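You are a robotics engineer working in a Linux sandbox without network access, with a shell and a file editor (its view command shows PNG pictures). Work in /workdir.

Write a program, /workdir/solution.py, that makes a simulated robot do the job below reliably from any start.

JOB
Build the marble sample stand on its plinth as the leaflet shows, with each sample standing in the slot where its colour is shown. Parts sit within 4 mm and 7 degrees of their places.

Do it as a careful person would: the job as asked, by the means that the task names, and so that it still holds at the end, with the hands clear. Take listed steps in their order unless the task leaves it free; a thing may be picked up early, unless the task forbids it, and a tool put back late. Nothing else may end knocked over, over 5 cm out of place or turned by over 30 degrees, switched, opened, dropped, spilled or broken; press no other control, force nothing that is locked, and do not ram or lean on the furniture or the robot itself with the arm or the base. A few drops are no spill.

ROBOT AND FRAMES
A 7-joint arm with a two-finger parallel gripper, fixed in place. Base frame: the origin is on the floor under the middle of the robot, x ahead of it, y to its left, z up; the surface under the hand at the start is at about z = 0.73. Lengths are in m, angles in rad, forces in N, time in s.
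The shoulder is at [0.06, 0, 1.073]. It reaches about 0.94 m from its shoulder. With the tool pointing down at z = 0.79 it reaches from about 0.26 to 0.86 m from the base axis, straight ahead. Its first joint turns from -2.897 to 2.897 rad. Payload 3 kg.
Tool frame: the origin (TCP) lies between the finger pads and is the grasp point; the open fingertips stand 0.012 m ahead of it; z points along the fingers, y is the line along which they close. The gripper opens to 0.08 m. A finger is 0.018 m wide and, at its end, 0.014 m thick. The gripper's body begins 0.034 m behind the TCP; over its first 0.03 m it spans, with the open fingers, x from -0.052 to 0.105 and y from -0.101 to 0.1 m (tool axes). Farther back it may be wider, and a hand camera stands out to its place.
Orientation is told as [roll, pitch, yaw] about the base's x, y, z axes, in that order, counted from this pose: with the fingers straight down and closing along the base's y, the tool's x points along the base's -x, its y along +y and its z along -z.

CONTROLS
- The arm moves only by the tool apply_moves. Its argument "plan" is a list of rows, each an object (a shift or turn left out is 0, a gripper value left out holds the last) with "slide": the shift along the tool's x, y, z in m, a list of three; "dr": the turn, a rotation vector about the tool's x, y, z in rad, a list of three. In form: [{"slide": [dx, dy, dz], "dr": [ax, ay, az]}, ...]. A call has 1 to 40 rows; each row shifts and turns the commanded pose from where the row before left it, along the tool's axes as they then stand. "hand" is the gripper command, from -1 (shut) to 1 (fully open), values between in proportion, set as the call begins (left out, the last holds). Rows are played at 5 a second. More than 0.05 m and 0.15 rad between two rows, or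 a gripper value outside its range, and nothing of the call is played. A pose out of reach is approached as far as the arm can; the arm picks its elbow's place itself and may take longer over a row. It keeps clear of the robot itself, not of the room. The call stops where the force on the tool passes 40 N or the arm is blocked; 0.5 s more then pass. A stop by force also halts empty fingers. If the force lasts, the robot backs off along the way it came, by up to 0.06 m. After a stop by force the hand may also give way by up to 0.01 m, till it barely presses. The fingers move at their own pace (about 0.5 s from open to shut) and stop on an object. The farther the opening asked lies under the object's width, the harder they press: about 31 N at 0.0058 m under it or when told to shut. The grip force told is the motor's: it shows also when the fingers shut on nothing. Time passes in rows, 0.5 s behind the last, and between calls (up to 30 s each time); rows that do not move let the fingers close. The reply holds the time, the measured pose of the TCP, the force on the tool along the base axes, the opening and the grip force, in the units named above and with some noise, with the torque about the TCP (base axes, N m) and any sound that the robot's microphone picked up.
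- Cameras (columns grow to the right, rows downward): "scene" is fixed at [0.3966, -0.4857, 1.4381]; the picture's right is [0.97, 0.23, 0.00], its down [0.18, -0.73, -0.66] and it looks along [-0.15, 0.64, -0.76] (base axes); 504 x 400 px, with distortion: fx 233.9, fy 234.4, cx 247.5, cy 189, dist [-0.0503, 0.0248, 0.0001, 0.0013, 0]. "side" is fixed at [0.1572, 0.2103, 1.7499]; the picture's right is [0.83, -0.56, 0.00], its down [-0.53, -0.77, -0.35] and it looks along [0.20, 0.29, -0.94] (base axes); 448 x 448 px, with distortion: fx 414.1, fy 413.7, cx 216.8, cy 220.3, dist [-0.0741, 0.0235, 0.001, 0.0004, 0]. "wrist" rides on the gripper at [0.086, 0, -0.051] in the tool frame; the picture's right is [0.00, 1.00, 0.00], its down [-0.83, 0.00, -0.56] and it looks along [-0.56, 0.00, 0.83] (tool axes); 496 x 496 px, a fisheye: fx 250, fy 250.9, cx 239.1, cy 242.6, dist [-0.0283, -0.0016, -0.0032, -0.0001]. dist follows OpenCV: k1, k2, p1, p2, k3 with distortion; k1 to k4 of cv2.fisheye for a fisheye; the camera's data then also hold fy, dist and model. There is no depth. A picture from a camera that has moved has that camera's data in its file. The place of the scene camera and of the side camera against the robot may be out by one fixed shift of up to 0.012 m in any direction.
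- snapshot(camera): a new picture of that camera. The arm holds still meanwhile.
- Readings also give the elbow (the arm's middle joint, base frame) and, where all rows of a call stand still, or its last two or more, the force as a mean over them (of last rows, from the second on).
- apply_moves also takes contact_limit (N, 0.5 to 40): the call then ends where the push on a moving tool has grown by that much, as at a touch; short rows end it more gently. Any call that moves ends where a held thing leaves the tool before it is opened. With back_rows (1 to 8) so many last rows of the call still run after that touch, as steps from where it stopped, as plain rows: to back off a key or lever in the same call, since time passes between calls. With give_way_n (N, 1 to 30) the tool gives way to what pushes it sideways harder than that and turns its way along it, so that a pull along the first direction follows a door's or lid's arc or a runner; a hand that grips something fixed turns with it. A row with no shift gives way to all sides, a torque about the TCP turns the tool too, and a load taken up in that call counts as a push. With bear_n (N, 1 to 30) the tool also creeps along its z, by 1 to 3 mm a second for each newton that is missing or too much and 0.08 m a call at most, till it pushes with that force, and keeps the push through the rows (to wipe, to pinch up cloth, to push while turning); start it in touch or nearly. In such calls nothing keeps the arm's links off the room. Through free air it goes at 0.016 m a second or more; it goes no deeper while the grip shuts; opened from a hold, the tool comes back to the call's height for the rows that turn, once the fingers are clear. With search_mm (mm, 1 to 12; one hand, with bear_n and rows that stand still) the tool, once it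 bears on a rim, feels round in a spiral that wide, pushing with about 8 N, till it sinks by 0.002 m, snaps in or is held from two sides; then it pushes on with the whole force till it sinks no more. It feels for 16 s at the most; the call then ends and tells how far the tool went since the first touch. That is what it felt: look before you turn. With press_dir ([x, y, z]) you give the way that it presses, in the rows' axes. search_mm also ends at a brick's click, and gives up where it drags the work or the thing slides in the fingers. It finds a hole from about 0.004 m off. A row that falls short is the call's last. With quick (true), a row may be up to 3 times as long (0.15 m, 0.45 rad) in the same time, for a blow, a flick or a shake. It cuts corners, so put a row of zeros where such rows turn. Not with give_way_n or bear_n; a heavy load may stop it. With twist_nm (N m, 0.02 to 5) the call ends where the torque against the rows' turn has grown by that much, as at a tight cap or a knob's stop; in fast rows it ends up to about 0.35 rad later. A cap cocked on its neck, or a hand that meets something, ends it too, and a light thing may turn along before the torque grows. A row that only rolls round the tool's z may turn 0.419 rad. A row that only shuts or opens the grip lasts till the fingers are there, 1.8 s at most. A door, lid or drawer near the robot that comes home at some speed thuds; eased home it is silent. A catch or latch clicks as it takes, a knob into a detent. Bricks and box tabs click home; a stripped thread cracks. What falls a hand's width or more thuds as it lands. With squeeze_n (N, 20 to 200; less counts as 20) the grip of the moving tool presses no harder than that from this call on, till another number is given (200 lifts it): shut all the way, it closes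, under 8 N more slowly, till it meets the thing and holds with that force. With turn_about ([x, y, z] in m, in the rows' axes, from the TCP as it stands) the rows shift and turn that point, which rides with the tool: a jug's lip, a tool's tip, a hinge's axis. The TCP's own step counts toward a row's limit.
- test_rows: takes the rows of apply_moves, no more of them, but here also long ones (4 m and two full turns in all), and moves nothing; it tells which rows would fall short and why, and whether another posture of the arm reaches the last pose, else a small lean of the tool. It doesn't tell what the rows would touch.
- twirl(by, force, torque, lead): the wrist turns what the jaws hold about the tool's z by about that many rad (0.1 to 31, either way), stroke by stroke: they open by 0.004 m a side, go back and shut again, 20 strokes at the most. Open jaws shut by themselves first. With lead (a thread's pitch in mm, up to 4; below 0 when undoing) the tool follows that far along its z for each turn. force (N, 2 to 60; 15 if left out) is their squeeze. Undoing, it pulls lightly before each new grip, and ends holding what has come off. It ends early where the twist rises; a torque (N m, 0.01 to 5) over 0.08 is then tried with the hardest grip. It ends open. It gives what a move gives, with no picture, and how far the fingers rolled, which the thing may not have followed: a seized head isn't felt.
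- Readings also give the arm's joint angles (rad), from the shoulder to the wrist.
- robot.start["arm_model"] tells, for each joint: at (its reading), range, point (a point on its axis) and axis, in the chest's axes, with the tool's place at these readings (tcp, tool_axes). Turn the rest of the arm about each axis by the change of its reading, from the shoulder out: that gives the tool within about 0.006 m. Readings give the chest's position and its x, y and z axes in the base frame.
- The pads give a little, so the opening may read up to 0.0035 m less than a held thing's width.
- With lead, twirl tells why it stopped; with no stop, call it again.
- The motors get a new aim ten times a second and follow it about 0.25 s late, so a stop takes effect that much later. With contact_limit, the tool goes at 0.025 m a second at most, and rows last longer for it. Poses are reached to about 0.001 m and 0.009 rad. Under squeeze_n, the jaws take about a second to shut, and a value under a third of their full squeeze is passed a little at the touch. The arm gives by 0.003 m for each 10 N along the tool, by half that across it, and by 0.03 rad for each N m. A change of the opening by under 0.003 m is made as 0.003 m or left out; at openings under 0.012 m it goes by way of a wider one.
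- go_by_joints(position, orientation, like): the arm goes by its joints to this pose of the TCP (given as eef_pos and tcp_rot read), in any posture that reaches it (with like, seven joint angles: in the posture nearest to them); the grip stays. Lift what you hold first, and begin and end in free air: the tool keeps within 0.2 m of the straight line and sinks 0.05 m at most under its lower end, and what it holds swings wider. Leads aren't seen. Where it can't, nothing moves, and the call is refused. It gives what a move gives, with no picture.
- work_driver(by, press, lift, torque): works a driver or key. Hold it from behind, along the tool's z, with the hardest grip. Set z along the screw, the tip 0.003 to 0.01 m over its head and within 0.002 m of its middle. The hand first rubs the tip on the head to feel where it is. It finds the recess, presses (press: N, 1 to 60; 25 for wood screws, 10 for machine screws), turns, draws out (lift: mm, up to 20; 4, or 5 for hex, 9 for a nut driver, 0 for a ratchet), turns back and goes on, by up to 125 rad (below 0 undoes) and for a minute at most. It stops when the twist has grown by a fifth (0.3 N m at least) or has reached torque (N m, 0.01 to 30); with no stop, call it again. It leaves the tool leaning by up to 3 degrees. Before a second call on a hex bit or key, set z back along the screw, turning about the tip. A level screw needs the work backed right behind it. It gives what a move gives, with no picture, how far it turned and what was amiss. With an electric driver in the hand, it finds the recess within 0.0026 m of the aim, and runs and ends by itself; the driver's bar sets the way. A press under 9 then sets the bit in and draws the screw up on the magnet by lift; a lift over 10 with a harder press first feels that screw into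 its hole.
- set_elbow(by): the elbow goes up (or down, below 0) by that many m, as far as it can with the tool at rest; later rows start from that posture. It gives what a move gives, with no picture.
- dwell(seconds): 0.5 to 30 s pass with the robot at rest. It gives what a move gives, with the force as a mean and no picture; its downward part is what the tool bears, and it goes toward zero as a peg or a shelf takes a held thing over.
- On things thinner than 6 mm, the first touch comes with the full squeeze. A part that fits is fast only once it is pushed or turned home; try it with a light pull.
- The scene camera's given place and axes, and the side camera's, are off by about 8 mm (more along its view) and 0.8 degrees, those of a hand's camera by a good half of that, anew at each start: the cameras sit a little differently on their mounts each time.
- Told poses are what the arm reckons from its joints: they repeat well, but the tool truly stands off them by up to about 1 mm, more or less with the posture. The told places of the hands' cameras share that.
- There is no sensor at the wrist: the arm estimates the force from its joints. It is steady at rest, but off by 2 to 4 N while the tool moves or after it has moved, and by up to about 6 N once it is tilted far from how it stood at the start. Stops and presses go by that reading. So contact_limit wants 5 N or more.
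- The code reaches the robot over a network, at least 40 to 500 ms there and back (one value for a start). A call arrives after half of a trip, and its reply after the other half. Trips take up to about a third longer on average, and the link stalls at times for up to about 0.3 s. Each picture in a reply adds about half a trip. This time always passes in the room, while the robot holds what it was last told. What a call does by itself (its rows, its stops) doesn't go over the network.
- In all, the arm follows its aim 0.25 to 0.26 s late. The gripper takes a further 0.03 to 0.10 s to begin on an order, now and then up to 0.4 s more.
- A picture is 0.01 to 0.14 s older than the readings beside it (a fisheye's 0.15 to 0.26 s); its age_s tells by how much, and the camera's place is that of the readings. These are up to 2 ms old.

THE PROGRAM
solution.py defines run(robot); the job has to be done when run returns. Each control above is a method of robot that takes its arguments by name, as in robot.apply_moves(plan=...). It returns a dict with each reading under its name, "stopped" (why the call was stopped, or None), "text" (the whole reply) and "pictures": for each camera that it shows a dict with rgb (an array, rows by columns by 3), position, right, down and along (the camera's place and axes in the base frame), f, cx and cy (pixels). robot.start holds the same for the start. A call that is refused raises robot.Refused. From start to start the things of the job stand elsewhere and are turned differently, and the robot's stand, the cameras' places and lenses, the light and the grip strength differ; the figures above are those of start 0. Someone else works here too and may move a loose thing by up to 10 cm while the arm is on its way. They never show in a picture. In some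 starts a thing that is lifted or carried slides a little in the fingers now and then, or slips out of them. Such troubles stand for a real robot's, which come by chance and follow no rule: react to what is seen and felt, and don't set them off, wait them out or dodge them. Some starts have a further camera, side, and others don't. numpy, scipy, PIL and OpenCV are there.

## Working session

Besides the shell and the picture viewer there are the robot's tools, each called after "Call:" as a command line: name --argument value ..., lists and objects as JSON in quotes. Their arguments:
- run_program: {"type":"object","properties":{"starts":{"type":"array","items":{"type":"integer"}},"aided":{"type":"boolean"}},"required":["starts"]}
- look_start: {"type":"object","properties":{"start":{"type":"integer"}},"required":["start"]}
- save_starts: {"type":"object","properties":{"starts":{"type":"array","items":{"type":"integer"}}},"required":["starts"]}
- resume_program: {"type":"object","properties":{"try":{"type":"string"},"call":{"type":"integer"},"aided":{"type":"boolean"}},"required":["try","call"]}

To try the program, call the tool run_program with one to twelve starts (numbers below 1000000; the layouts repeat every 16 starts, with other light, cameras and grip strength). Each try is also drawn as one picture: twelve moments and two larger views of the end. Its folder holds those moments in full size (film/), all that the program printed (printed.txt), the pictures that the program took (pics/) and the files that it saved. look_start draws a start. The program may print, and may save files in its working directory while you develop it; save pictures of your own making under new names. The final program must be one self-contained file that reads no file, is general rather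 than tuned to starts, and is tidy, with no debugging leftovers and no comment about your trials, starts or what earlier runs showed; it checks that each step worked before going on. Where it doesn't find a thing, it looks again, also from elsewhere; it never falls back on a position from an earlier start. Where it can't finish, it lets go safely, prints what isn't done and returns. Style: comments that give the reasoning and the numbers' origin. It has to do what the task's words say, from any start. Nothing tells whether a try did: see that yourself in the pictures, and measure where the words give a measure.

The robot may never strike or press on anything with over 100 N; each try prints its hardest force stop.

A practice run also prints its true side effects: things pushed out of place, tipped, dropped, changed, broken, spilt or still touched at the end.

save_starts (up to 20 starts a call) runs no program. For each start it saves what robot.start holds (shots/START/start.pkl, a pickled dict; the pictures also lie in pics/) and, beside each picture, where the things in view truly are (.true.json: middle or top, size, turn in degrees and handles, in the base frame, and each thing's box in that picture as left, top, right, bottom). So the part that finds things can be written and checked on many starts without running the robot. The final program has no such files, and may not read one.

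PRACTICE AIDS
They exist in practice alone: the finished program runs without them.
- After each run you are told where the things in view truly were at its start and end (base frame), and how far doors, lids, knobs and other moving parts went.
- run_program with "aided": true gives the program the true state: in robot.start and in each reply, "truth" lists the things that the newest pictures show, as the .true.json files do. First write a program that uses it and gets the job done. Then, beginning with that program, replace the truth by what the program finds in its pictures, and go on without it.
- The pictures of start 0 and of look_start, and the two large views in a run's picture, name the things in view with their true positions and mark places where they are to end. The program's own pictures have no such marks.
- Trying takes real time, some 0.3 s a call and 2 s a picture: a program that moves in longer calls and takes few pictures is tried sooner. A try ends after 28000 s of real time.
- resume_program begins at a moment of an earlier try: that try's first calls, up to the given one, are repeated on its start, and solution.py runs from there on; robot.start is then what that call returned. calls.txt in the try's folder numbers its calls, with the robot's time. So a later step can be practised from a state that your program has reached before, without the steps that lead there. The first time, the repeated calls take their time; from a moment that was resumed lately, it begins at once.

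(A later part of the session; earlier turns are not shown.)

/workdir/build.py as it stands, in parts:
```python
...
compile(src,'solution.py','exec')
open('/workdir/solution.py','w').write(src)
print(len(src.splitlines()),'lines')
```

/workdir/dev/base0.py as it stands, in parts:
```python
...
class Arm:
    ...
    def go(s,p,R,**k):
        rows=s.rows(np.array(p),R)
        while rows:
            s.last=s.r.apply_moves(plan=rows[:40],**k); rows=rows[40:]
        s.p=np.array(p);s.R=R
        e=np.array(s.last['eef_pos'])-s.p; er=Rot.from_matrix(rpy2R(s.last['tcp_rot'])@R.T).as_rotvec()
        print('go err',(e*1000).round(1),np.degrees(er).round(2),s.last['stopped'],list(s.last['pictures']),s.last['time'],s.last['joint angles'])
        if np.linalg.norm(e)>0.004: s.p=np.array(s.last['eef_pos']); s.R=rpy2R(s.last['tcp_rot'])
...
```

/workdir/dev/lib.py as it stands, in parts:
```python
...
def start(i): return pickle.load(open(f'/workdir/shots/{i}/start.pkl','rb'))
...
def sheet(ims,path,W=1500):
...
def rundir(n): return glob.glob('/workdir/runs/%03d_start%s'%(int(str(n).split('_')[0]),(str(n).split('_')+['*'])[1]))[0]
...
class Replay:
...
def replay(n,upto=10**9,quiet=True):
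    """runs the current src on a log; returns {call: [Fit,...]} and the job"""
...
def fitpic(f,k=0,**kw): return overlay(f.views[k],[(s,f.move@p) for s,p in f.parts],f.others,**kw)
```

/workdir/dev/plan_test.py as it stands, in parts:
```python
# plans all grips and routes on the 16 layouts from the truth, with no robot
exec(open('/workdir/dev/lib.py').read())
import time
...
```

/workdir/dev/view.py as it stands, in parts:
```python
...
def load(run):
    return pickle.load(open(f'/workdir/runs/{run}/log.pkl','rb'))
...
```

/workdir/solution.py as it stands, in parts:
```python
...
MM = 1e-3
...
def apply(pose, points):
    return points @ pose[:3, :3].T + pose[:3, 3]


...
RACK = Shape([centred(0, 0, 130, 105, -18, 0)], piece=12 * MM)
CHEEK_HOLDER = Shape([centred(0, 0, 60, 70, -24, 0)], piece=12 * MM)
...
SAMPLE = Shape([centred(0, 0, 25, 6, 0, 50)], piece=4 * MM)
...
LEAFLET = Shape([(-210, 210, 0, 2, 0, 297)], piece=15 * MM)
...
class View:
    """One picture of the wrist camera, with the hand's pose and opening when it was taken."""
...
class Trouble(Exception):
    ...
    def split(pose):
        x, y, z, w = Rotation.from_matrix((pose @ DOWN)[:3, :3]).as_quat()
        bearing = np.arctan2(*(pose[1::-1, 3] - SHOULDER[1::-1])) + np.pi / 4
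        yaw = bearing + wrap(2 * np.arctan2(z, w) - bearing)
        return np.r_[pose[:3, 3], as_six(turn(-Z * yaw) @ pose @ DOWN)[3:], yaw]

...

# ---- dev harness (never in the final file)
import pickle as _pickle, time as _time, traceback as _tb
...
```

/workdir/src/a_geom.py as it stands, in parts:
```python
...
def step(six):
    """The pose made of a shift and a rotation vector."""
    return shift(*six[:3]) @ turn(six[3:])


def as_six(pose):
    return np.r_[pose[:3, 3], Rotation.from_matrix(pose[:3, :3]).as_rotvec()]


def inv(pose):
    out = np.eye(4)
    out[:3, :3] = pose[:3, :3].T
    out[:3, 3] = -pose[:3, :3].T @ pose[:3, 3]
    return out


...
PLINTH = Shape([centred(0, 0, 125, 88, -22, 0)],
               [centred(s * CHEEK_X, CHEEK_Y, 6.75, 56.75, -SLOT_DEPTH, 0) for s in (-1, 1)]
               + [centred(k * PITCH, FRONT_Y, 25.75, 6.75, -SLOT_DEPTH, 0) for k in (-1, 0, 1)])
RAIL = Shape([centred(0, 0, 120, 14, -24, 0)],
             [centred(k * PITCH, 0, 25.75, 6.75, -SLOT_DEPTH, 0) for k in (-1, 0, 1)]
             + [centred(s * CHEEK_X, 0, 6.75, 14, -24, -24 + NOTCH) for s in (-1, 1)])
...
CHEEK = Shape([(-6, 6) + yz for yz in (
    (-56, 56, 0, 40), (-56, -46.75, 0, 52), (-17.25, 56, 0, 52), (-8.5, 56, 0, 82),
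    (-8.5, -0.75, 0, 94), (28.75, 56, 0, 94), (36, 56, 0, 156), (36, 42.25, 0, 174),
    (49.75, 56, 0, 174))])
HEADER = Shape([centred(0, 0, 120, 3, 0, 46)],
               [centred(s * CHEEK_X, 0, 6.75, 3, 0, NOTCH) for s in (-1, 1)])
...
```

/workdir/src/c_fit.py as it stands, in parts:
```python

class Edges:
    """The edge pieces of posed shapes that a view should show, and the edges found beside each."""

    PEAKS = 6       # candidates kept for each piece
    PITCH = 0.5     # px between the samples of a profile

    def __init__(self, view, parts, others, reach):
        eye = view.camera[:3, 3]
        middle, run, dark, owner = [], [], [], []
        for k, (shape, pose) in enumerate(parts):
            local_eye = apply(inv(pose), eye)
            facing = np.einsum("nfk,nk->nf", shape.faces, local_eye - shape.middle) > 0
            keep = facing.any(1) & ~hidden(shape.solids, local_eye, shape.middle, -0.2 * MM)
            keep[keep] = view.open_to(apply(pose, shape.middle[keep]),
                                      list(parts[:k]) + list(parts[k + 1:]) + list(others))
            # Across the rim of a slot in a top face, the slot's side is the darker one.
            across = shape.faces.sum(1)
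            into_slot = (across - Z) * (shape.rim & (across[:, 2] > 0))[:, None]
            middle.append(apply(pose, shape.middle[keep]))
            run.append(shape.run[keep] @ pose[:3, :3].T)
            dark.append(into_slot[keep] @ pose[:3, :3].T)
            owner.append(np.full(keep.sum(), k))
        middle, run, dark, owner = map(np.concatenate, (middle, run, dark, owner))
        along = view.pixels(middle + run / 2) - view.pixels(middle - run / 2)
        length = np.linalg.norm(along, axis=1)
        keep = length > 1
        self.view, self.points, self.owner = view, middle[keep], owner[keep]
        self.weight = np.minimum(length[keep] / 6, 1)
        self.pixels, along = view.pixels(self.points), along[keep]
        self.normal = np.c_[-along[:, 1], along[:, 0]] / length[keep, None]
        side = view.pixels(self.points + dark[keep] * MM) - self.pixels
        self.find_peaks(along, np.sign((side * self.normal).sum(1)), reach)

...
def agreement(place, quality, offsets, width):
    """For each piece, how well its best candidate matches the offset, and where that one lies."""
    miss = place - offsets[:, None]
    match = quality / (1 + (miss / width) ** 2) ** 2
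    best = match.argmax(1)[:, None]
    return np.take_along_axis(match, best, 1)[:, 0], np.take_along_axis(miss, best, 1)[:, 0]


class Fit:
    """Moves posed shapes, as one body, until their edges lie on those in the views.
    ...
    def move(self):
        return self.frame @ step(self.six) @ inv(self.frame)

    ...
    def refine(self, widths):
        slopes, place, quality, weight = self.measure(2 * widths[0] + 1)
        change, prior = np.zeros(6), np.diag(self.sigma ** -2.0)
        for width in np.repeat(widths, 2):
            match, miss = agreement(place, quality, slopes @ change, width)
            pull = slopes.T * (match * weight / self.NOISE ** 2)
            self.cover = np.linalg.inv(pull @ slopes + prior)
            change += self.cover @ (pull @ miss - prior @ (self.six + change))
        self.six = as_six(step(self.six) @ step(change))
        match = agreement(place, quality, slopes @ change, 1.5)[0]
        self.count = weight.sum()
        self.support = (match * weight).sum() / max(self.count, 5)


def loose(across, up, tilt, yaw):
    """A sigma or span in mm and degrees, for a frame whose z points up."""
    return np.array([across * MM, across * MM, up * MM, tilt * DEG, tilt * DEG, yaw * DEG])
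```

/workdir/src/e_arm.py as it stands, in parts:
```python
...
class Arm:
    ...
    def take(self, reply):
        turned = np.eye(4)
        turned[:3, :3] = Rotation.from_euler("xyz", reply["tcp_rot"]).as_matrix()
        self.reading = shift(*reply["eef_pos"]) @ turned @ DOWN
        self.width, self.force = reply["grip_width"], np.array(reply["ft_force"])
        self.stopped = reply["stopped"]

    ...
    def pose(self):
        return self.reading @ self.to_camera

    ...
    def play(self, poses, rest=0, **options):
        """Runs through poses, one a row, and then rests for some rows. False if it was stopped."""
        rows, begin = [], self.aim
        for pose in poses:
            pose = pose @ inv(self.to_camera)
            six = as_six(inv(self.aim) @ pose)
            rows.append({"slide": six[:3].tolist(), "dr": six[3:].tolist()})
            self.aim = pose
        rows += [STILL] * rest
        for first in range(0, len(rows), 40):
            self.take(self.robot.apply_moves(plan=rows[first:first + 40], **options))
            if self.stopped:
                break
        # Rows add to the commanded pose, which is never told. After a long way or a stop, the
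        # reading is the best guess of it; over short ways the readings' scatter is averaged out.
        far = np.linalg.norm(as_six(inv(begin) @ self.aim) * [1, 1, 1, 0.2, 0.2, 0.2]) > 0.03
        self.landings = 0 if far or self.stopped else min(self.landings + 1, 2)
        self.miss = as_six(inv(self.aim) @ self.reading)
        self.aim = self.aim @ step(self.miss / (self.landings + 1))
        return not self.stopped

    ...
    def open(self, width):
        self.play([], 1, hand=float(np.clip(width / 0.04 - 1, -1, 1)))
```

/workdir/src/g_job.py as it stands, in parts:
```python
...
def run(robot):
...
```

```bash
cd /workdir; cat > /tmp/t7.py <<'E'
exec(open('/workdir/dev/lib.py').read())
F,j,R=replay('9_20',141)
for i in range(130,141):
    n,k,r=R.L[i]
    if n=='apply_moves': print(i,r['eef_pos'],r['tcp_rot'],r['ft_force'],r['joint angles'],r['time'])
ims=[fitpic(F[137][0],sc=2,pad=10),fitpic(F[139][0],sc=2,pad=10)]
F,j,R=replay('9_9',112)
print([(i,[t['centre'] for t in (R.L[i][2].get('truth') or []) if 'rail' in t['name']]) for i in (99,104,110,112)])
ims+=[fitpic(F[104][0],sc=2,pad=30),fitpic(F[110][0],sc=2,pad=30)]
F,j,R=replay('9_27',90)
ims+=[fitpic(F[87][0],sc=2,pad=30)]
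sheet(ims,'/tmp/a.png',1900)
E
python /tmp/t7.py
```

```text
end 141 EndOfLog()
130 [0.7149, -0.0452, 0.9581] [0.002, -0.002, 1.573] [-1.2, -1.9, -2.0] [0.038, 0.443, -0.12, 1.756, 0.066, 0.949, -1.682] 205.2
132 [0.7164, -0.0458, 0.9482] [-0.002, -0.007, 1.572] [-0.5, 0.1, -2.9] [0.031, 0.459, -0.117, 1.759, 0.075, 0.927, -1.689] 207.3
134 [0.7153, -0.0454, 0.9487] [0.0, -0.002, 1.578] [-0.1, -1.8, 1.4] [0.033, 0.456, -0.117, 1.763, 0.066, 0.927, -1.689] 209.5
136 [0.7166, -0.0459, 0.9496] [-0.001, 0.0, 1.578] [1.0, -1.6, -0.9] [0.033, 0.459, -0.115, 1.758, 0.065, 0.929, -1.686] 211.6
138 [0.7164, -0.0459, 0.9494] [0.0, 0.002, 1.576] [0.7, -1.3, 0.4] [0.033, 0.459, -0.115, 1.758, 0.063, 0.929, -1.684] 213.8
140 [0.7188, -0.046, 0.951] [0.004, 0.014, 1.579] [0.6, 0.9, -1.5] [0.038, 0.464, -0.119, 1.744, 0.049, 0.941, -1.676] 215.9
end 112 EndOfLog()
[(99, [[0.386, -0.285, 0.742], [0.636, 0.0, 0.782]]), (104, [[0.386, -0.285, 0.742], [0.636, 0.0, 0.782]]), (110, [[0.386, -0.286, 0.786], [0.636, 0.0, 0.782]]), (112, [[0.682, -0.018, 0.853], [0.636, 0.0, 0.782]])]
end 90 EndOfLog()
```

View /tmp/a.png

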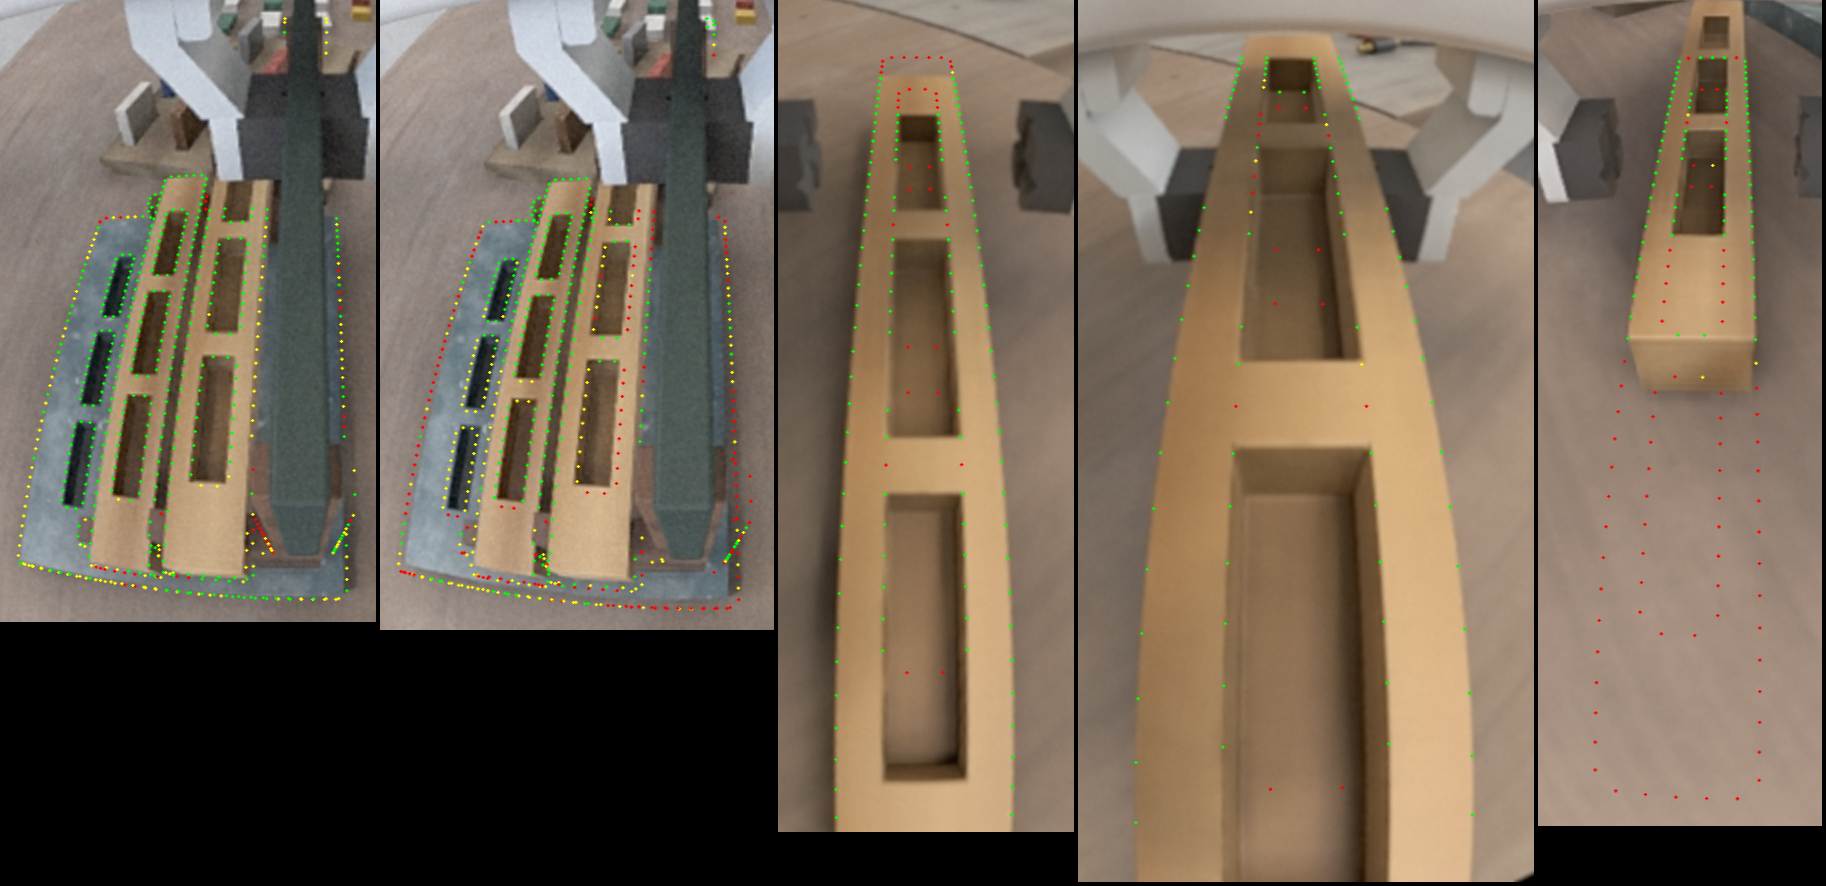

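```bash
cd /workdir; python - <<'E'
def sub(p,a,b,n=1):
    s=open(p).read(); assert s.count(a)>=1,(p,a); open(p,'w').write(s.replace(a,b) if n==0 else s.replace(a,b,n))
sub('src/c_fit.py','''        return self.frame @ step(self.six) @ inv(self.frame)''','''        return step(as_six(self.frame @ step(self.six) @ inv(self.frame)))''')
sub('src/c_fit.py','''            owner.append(np.full(keep.sum(), k))''','''            way.append(np.abs(shape.run[keep]).argmax(1))''')
sub('src/c_fit.py','middle, run, dark, owner = [], [], [], []','middle, run, dark, way = [], [], [], []')
sub('src/c_fit.py','middle, run, dark, owner = map(np.concatenate, (middle, run, dark, owner))','middle, run, dark, way = map(np.concatenate, (middle, run, dark, way))')
sub('src/c_fit.py','self.view, self.points, self.owner = view, middle[keep], owner[keep]','self.view, self.points, self.way = view, middle[keep], way[keep]')
sub('src/c_fit.py','''        self.support = (match * weight).sum() / max(self.count, 5)
''','''        self.support = (match * weight).sum() / max(self.count, 5)
        way = np.concatenate([edges.way for edges in self.edges])
        self.counts = np.bincount(way, weight, 3)
        self.ways = np.bincount(way, match * weight, 3) / np.maximum(self.counts, 1e-9)
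''')
sub('src/e_arm.py','''        self.aim = self.aim @ step(self.miss / (self.landings + 1))''','''        self.aim = step(as_six(self.aim @ step(self.miss / (self.landings + 1))))''')
E
cat > /tmp/t7.py <<'E'
exec(open('/workdir/dev/lib.py').read())
for n,up in (('9_9',124),('9_27',125),('9_20',131)):
    F,j,R=replay(n,up)
    last=None
    for i,(nm,k,r) in enumerate(R.L[:up]):
        c=sorted(tuple(t['centre'][:2]) for t in (r.get('truth') or []) if 'rail' in t['name'] and t['centre'][2]<.745)
        if c and not(last and set(c)<=last): print(i,c); last=(last or set())|set(c)
    for f in F[16]:
        if f.parts[0][0] is RAIL: print('  survey',f.pose[:2,3],round(f.support,2),f.ways,f.counts.round())
    seen={}
    for i,fs in F.items():
        for f in fs:
            if i>16 and len(f.parts)==1 and f.parts[0][0] is not PLINTH:
                key=({CHEEK:'cheek',RAIL:'rail',HEADER:'head'}[f.parts[0][0]],tuple((f.counts/12).round()),round(f.support*4))
                if key not in seen: seen[key]=1;print('  ',i,key[0],round(f.support,2),f.ways.round(2),f.counts.round())
E
python /tmp/t7.py
```

```text
end 35 Trouble("the arm was stopped on its way (stopped in row 19: the force on the tool changed by as much as was asked; the commanded pose now lies on the row's line, as far along as the tool got)")
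0 [(0.386, -0.285), (0.625, -0.274)]
107 [(0.386, -0.286)]
  survey [ 0.4   -0.297] 0.63 [0.683 0.088 0.07 ] [153.  14.   3.]
  survey [ 0.626 -0.272] 0.78 [0.768 0.91  0.686] [162.  21.   7.]
  survey [ 0.374 -0.273] 0.64 [0.694 0.056 0.491] [90.  9.  1.]
  survey [ 0.419 -0.316] 0.53 [0.585 0.145 0.068] [162.  18.   3.]
  survey [ 0.63  -0.242] 0.62 [0.67  0.284 0.308] [166.  21.   7.]
   20 cheek 0.72 [0.54 0.62 0.81] [12. 17. 47.]
   26 cheek 0.8 [0.62 0.72 0.87] [10.  8. 34.]
replay diverges at 40 apply_moves snapshot
end 39 EndOfLog()
0 [(0.429, -0.009), (0.56, -0.162)]
86 [(0.47, 0.073), (0.56, -0.162)]
90 [(0.469, 0.073), (0.56, -0.162)]
  survey [ 0.429 -0.009] 0.88 [0.88  0.929 0.736] [206.  24.   3.]
  survey [ 0.56  -0.161] 0.82 [0.811 0.937 0.595] [169.  23.   5.]
  survey [0.449 0.029] 0.64 [0.709 0.112 0.29 ] [205.  26.   2.]
  survey [ 0.415 -0.038] 0.68 [0.732 0.225 0.872] [202.  24.   1.]
  survey [ 0.557 -0.13 ] 0.61 [0.681 0.155 0.247] [175.  24.   5.]
   20 cheek 0.82 [0.5  0.83 0.9 ] [12. 19. 48.]
   26 cheek 0.83 [0.66 0.82 0.87] [ 8.  8. 36.]
end 116 Trouble("the arm was stopped on its way (stopped in row 21: the force on the tool changed by as much as was asked; the commanded pose now lies on the row's line, as far along as the tool got)")
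0 [(0.512, -0.35), (0.513, -0.161)]
91 [(0.513, -0.162)]
  survey [ 0.512 -0.161] 0.86 [0.851 0.935 0.674] [187.  24.   3.]
  survey [ 0.511 -0.35 ] 0.93 [0.936 0.942 0.737] [164.  17.   4.]
  survey [ 0.545 -0.159] 0.66 [0.729 0.27  0.149] [182.  26.   4.]
  survey [ 0.48  -0.162] 0.64 [0.697 0.186 0.401] [190.  24.   3.]
  survey [ 0.478 -0.35 ] 0.76 [0.821 0.254 0.287] [156.  17.   3.]
   20 cheek 0.77 [0.53 0.67 0.86] [12. 15. 46.]
   26 cheek 0.85 [0.59 0.87 0.91] [ 8.  8. 32.]
   28 cheek 0.9 [0.68 0.92 0.95] [ 8.  8. 32.]
   60 rail 0.9 [0.9 0.9 0. ] [119.  22.   0.]
   66 rail 0.85 [0.85 0.9  0.  ] [80. 10.  0.]
   94 rail 0.84 [0.83 0.88 0.  ] [78. 10.  0.]
```

```bash
cd /workdir; cat >> dev/lib.py <<'E'
NAMES='PLINTH RAIL RACK CHEEK_HOLDER CHEEK HEADER SAMPLE LEAFLET'.split()
def old_fits(n,upto=10**9):
    """replays a run with its own code; gives its Fit calls as dicts for the present code"""
    cache='/tmp/fits_%s_%d.pkl'%(n,upto);R=Replay(n,upto)
    if not os.path.exists(cache):
        import inspect
        src=open(rundir(n)+'/solution.py').read().split('# ---- dev harness')[0]
        G={'note':lambda *a:None,'six':six,'print':lambda *a,**k:None};exec(compile(src,'old','exec'),G)
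        name={id(G[k]):k for k in NAMES};out=[];fi=G['Fit'].__init__;vi=G['View'].__init__
        def vinit(s,pic,*a,**k): vi(s,pic,*a,**k);s.idx=0 if pic is R.start['pictures']['wrist'] else R.i
        def finit(s,*a,**k):
            fi(s,*a,**k);b=inspect.signature(fi).bind(s,*a,**k);b.apply_defaults();d=dict(b.arguments);del d['self']
            d['views']=[(v.idx,v.opening,v.camera.copy(),v.hand.copy()) for v in d['views']]
            for key in('parts','others'): d[key]=[(name[id(sh)],p.copy()) for sh,p in d[key]]
            who=[f.function for f in inspect.stack(0)[1:4]]
            out.append(dict(i=R.i,who=who,args=d,move=s.move,support=s.support))
        G['Fit'].__init__=finit;G['View'].__init__=vinit
        try: G['run'](R)
        except BaseException as e: print('end',R.i,repr(e)[:80])
        pickle.dump(out,open(cache,'wb'))
    out=pickle.load(open(cache,'rb'));V={}
    for f in out:
        d=f['args'];vs=[]
        for idx,op,cam,hand in d['views']:
            if idx not in V: V[idx]=View(R.L[idx][2]['pictures']['wrist'],op,np.eye(4))
            import copy;v=copy.copy(V[idx]);v.camera,v.hand=cam,hand;vs.append(v)
        d['views']=vs;f['shape']=d['parts'][0][0]
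        for key in('parts','others'): d[key]=[(globals()[k],p) for k,p in d[key]]
    return out
E
python - <<'E'
def sub(p,a,b,n=1):
    s=open(p).read(); assert s.count(a)>=1,(p,a); open(p,'w').write(s.replace(a,b) if n==0 else s.replace(a,b,n))
sub('/workdir/src/c_fit.py','''            facing = np.einsum("nfk,nk->nf", shape.faces, local_eye - shape.middle) > 0
''','''            toward = np.einsum("nfk,nk->nf", shape.faces, local_eye - shape.middle)
            facing = toward > 0
''')
sub('/workdir/src/c_fit.py','''            middle.append(apply(pose, shape.middle[keep]))
''','''            # Edges are rounded: an outline is where the ray grazes the rounding, a crease its middle.
            normal = np.where(facing.all(1, keepdims=True), 1, np.abs(toward[:, ::-1]))
            normal = np.einsum("nf,nfk->nk", normal / np.linalg.norm(normal, axis=1)[:, None], shape.faces)
            middle.append(apply(pose, (shape.middle + ROUNDING * (normal - across))[keep]))
''')
sub('/workdir/src/c_fit.py','''class Edges:''','''ROUNDING = 0.6 * MM


class Edges:''')
E
cat > /tmp/t8.py <<'E'
exec(open('/workdir/dev/lib.py').read())
FS={n:old_fits(n,up) for n,up in (('9_9',124),('9_27',84),('9_20',134))}
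for ROUNDING in np.array([0,.4,.7,1,1.4])*MM:
    res={};sh=[]
    for n,F in FS.items():
        for f in F:
            if f['i']<=16 or f['support']<.7: continue
            g=Fit(**f['args']);e=g.edges[0]
            e=Edges(e.view,[(s,g.move@p) for s,p in g.parts],g.others,3)
            m,miss=agreement(e.place,e.quality,np.zeros(len(e.place)),1.5)
            res.setdefault((f['shape'],f['who'][0]),[]).append((g.support,np.median(np.abs(miss[m>.1]))))
    print(ROUNDING,{k[0][:3]+k[1][:3]:np.mean(v,0).round(3).tolist() for k,v in res.items()})
f=[f for f in FS['9_20'] if f['who'][0]=='check_hold']
v=f[2]['args']['views'][0];a=v.rgb[60:260,190:290][::-1,::-1];b=f[-12]['args']['views'][0].rgb[40:240,140:340][::-1,::-1];c=f[-1]['args']['views'][0].rgb[0:200,170:310][::-1,::-1]
sheet([cv2.resize(((x/255)**.6*255).astype(np.uint8),None,fx=3.4,fy=3.4,interpolation=cv2.INTER_CUBIC) for x in(a,b,c)],'/tmp/a.png',1600)
E
python /tmp/t8.py
```

```text
end 124 EndOfLog()
end 84 EndOfLog()
end 134 EndOfLog()
0.0 {'CHEref': [0.787, 0.197], 'CHEche': [0.807, 0.303], 'PLIfol': [0.844, 0.195], 'RAIref': [0.897, 0.133], 'RAIche': [0.805, 0.258], 'HEAref': [0.796, 0.279], 'HEAche': [0.764, 0.235]}
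0.0004 {'CHEref': [0.795, 0.194], 'CHEche': [0.81, 0.285], 'PLIfol': [0.856, 0.188], 'RAIref': [0.904, 0.111], 'RAIche': [0.833, 0.201], 'HEAref': [0.793, 0.261], 'HEAche': [0.764, 0.187]}
0.0007 {'CHEref': [0.797, 0.195], 'CHEche': [0.812, 0.294], 'PLIfol': [0.856, 0.194], 'RAIref': [0.884, 0.134], 'RAIche': [0.777, 0.217], 'HEAref': [0.791, 0.287], 'HEAche': [0.772, 0.283]}
0.001 {'CHEref': [0.794, 0.203], 'CHEche': [0.814, 0.268], 'PLIfol': [0.847, 0.197], 'RAIref': [0.847, 0.156], 'RAIche': [0.709, 0.201], 'HEAref': [0.789, 0.313], 'HEAche': [0.774, 0.345]}
0.0014 {'CHEref': [0.79, 0.202], 'CHEche': [0.809, 0.271], 'PLIfol': [0.828, 0.199], 'RAIref': [0.788, 0.178], 'RAIche': [0.634, 0.241], 'HEAref': [0.788, 0.303], 'HEAche': [0.757, 0.391]}
```

View /tmp/a.png

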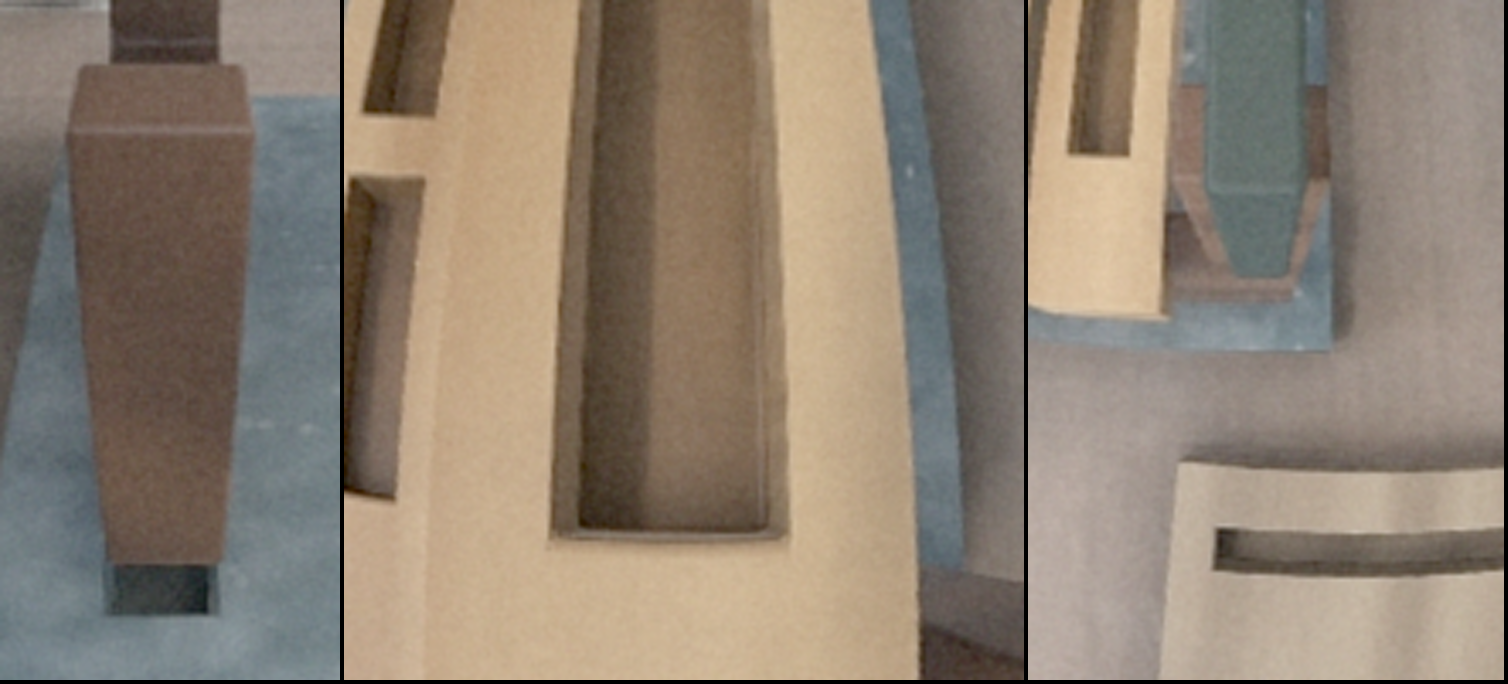

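```bash
cd /workdir && ls && wc -l src/*.py dev/*.py && cat build.py && cat src/a_geom.py
```

```text
build.py
dev
pics
runs
shots
solution.py
src
start0
truthtab.py
  191 src/a_geom.py
   53 src/b_view.py
  155 src/c_fit.py
  184 src/d_find.py
  141 src/e_arm.py
   96 src/f_plan.py
  283 src/g_job.py
   32 dev/base0.py
   54 dev/fitplinth.py
   35 dev/harness.py
  115 dev/lib.py
   41 dev/plan_test.py
    7 dev/view.py
   42 dev/vis0.py
   11 dev/x_survey.py
 1440 total
"""python build.py dev [extra.py] | final"""
import glob,sys,re
src=''.join(open(f).read() for f in sorted(glob.glob('/workdir/src/[a-y]_*.py')))
if sys.argv[1]=='dev':
    for f in sys.argv[2:]: src+='\n'+open(f).read()
    src+=open('/workdir/dev/harness.py').read()
else:
    src=re.sub(r'(?m)^ *note\(.*\n','',src)
    assert 'note(' not in src
compile(src,'solution.py','exec')
open('/workdir/solution.py','w').write(src)
print(len(src.splitlines()),'lines')
import numpy as np
import cv2
from scipy.optimize import least_squares, linear_sum_assignment
from scipy.spatial.transform import Rotation

# Poses are 4x4 matrices in metres; figures of the parts are written in millimetres.
MM = 1e-3
DEG = np.pi / 180
X, Y, Z = np.eye(3)


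def shift(x=0.0, y=0.0, z=0.0):
    pose = np.eye(4)
    pose[:3, 3] = x, y, z
    return pose


def turn(vector):
    pose = np.eye(4)
    pose[:3, :3] = Rotation.from_rotvec(vector).as_matrix()
    return pose


def step(six):
    """The pose made of a shift and a rotation vector."""
    return shift(*six[:3]) @ turn(six[3:])


def as_six(pose):
    return np.r_[pose[:3, 3], Rotation.from_matrix(pose[:3, :3]).as_rotvec()]


def inv(pose):
    out = np.eye(4)
    out[:3, :3] = pose[:3, :3].T
    out[:3, 3] = -pose[:3, :3].T @ pose[:3, 3]
    return out


def apply(pose, points):
    return points @ pose[:3, :3].T + pose[:3, 3]


def raised(pose, height):
    return shift(z=height) @ pose


def wrap(angle):
    return (angle + np.pi) % (2 * np.pi) - np.pi


def heading(pose):
    return np.arctan2(pose[1, 0], pose[0, 0])


def spread(low, high, spacing):
    """The middles of equal pieces of an interval that are no longer than spacing."""
    n = max(1, int(np.ceil((high - low) / spacing)))
    return low + (np.arange(n) + 0.5) * (high - low) / n


def lattice(*axes):
    return np.stack(np.meshgrid(*axes, indexing="ij"), -1).reshape(-1, len(axes))


def skin(boxes, spacing):
    """Points all over the surfaces of boxes, corners and edges included."""
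    out = []
    for box in boxes:
        points = lattice(*[np.linspace(a, b, int(np.ceil((b - a) / spacing)) + 1) for a, b in box])
        out.append(points[(np.isclose(points, box[:, 0]) | np.isclose(points, box[:, 1])).any(1)])
    return np.vstack(out)


def distance(boxes, points):
    """Signed distance of each point from the nearest of the boxes."""
    off = np.abs(points[:, None] - boxes.mean(2)) - 0.5 * (boxes[..., 1] - boxes[..., 0])
    return (np.linalg.norm(np.maximum(off, 0), axis=2) + np.minimum(off.max(2), 0)).min(1)


def hidden(boxes, eye, points, margin):
    """Whether the boxes, grown by margin, stand between the eye and each point."""
    ray = points - eye
    ray = np.where(np.abs(ray) < 1e-9, 1e-9, ray)[:, None]
    a, b = (boxes[..., 0] - margin - eye) / ray, (boxes[..., 1] + margin - eye) / ray
    enter, leave = np.minimum(a, b).max(2), np.maximum(a, b).min(2)
    return ((enter < leave) & (enter < 1) & (leave > 0)).any(1)


def boxes_mm(rows):
    return np.array(rows, float).reshape(-1, 3, 2) * MM


class Shape:
    """Boxes (x0, x1, y0, y1, z0, z1 in mm) less cut-outs, with the edges that a picture shows."""

    def __init__(self, solids, cuts=(), piece=6 * MM):
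        self.solids, self.cuts = boxes_mm(solids), boxes_mm(cuts)
        self.bounds = np.c_[self.solids[..., 0].min(0), self.solids[..., 1].max(0)]
        self.skin = skin(self.solids, 6 * MM)
        planes = [np.unique(np.r_[self.solids, self.cuts][:, a].round(6)) for a in range(3)]
        cells = lattice(*[0.5 * (p[1:] + p[:-1]) for p in planes])
        full = distance(self.solids, cells) < 0
        if len(self.cuts):
            full &= distance(self.cuts, cells) > 0
        full = np.pad(full.reshape([len(p) - 1 for p in planes]), 1)
        # An outer edge runs where just one of the four cells round a grid line is solid.
        pieces = []
        for a, b, c in ((0, 1, 2), (1, 2, 0), (2, 0, 1)):
            grid = full.transpose(a, b, c)
            for j, k in np.ndindex(len(planes[b]), len(planes[c])):
                four = grid[:, j:j + 2, k:k + 2].reshape(-1, 4)
                kind = np.where(four.sum(1) == 1, four.argmax(1), -1)
                ends = np.flatnonzero(np.diff(kind))
                for first, last in zip(ends[:-1], ends[1:]):
                    if kind[last] < 0:
                        continue
                    e = np.eye(3)
                    low, high = planes[a][first] + MM, planes[a][last] - MM
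                    middles = spread(low, high, piece)
                    for m in middles:
                        pieces.append((m * e[a] + planes[b][j] * e[b] + planes[c][k] * e[c],
                                       e[a] * (high - low) / len(middles),
                                       e[b] * (1 - 2 * (kind[last] // 2)),
                                       e[c] * (1 - 2 * (kind[last] % 2))))
        pieces = np.array(pieces)
        self.middle, self.run, self.faces = pieces[:, 0], pieces[:, 1], pieces[:, 2:]
        # The rim of a cut-out is told apart, since the dark side of it is known.
        self.rim = (distance(self.cuts, self.middle) < 1e-6 if len(self.cuts)
                    else np.zeros(len(pieces), bool))


def centred(x, y, half_x, half_y, z0, z1):
    return x - half_x, x + half_x, y - half_y, y + half_y, z0, z1


# The kit, as measured in close pictures. In each part's frame x runs to the right, y to the
# back and z up, as the part stands in the finished stand. Every joint has 1.5 mm of play.
PITCH = 62          # from one sample slot to the next
CHEEK_X, CHEEK_Y = 104, 20      # the plinth's long slots
FRONT_Y = -58       # the plinth's row of sample slots
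SLOT_DEPTH = 16
SEATS = ((-32, 40), (14, 82))   # y and floor of the rail seats in a cheek, each 12 deep
FORK = (46, 156)    # y and floor of the fork in a cheek's post
NOTCH = 6           # depth of the notches by which rails and header straddle the cheeks

# Plinth, rail and the two holders have their origin in the middle of their top.
PLINTH = Shape([centred(0, 0, 125, 88, -22, 0)],
               [centred(s * CHEEK_X, CHEEK_Y, 6.75, 56.75, -SLOT_DEPTH, 0) for s in (-1, 1)]
               + [centred(k * PITCH, FRONT_Y, 25.75, 6.75, -SLOT_DEPTH, 0) for k in (-1, 0, 1)])
RAIL = Shape([centred(0, 0, 120, 14, -24, 0)],
             [centred(k * PITCH, 0, 25.75, 6.75, -SLOT_DEPTH, 0) for k in (-1, 0, 1)]
             + [centred(s * CHEEK_X, 0, 6.75, 14, -24, -24 + NOTCH) for s in (-1, 1)])
RACK = Shape([centred(0, 0, 130, 105, -18, 0)], piece=12 * MM)
CHEEK_HOLDER = Shape([centred(0, 0, 60, 70, -24, 0)], piece=12 * MM)
# Cheek, header and sample have theirs in the middle of their foot.
CHEEK = Shape([(-6, 6) + yz for yz in (
    (-56, 56, 0, 40), (-56, -46.75, 0, 52), (-17.25, 56, 0, 52), (-8.5, 56, 0, 82),
    (-8.5, -0.75, 0, 94), (28.75, 56, 0, 94), (36, 56, 0, 156), (36, 42.25, 0, 174),
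    (49.75, 56, 0, 174))])
HEADER = Shape([centred(0, 0, 120, 3, 0, 46)],
               [centred(s * CHEEK_X, 0, 6.75, 3, 0, NOTCH) for s in (-1, 1)])
SAMPLE = Shape([centred(0, 0, 25, 6, 0, 50)], piece=4 * MM)
# The leaflet is an A3 sheet; its origin is the middle of its lower edge, and z runs up the sheet.
LEAFLET = Shape([(-210, 210, 0, 2, 0, 297)], piece=15 * MM)
LEAFLET_LEAN = 30 * DEG

# Where the parts stand in their holders as they are delivered.
CHEEKS_HELD = [shift(x * MM, 0, -18 * MM) for x in (-33, 33)]
SAMPLES_HELD = [shift(x * MM, y * MM, -12 * MM) for y in (-85, -30, 25) for x in (-82, 0, 82)]
HEADER_HELD = shift(0, 85 * MM, -12 * MM)

# The hand in the tool frame: the body in three tiers, a housing on one side, the camera's stalk
# and the camera on the other.
HAND_BODY = boxes_mm([(-19, 19, -102, 102, -55, -35), (-24, 24, -104, 104, -80, -55),
                      (-32, 32, -104, 104, -130, -80), (-53, -19, -15, 15, -90, -46),
                      (-48, 48, -48, 48, -230, -130)])
HAND_CAMERA = boxes_mm([(25, 80, -7, 7, -102, -68), (72, 104, -15, 15, -92, -49),
                        (104, 117, -15, 15, -92, -58)])
DOWN = np.diag([-1.0, 1.0, -1.0, 1.0])      # the tool's axes at zero roll, pitch and yaw
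# The wrist camera's nominal place in the tool frame (columns: right, down, along).
MOUNT = np.array([[0, -0.8265, -0.5629, 0.0862], [1, 0, 0, 0.0005],
                  [0, -0.5629, 0.8265, -0.0511], [0, 0, 0, 1]])


def fingers(opening):
    """The boxes of both fingers: the tip, the slanting shank in two steps, and the carriage."""
    w = opening / MM / 2
    one = [(-9, 9, w, w + 15, -9, 12), (-10, 10, w + 4, w + 21, -19, -9),
           (-11, 11, w + 6, w + 27, -26, -19), (-11, 11, w + 4, w + 27, -37, -26)]
    return boxes_mm(one + [(a, b, -d, -c, e, f) for a, b, c, d, e, f in one])
```

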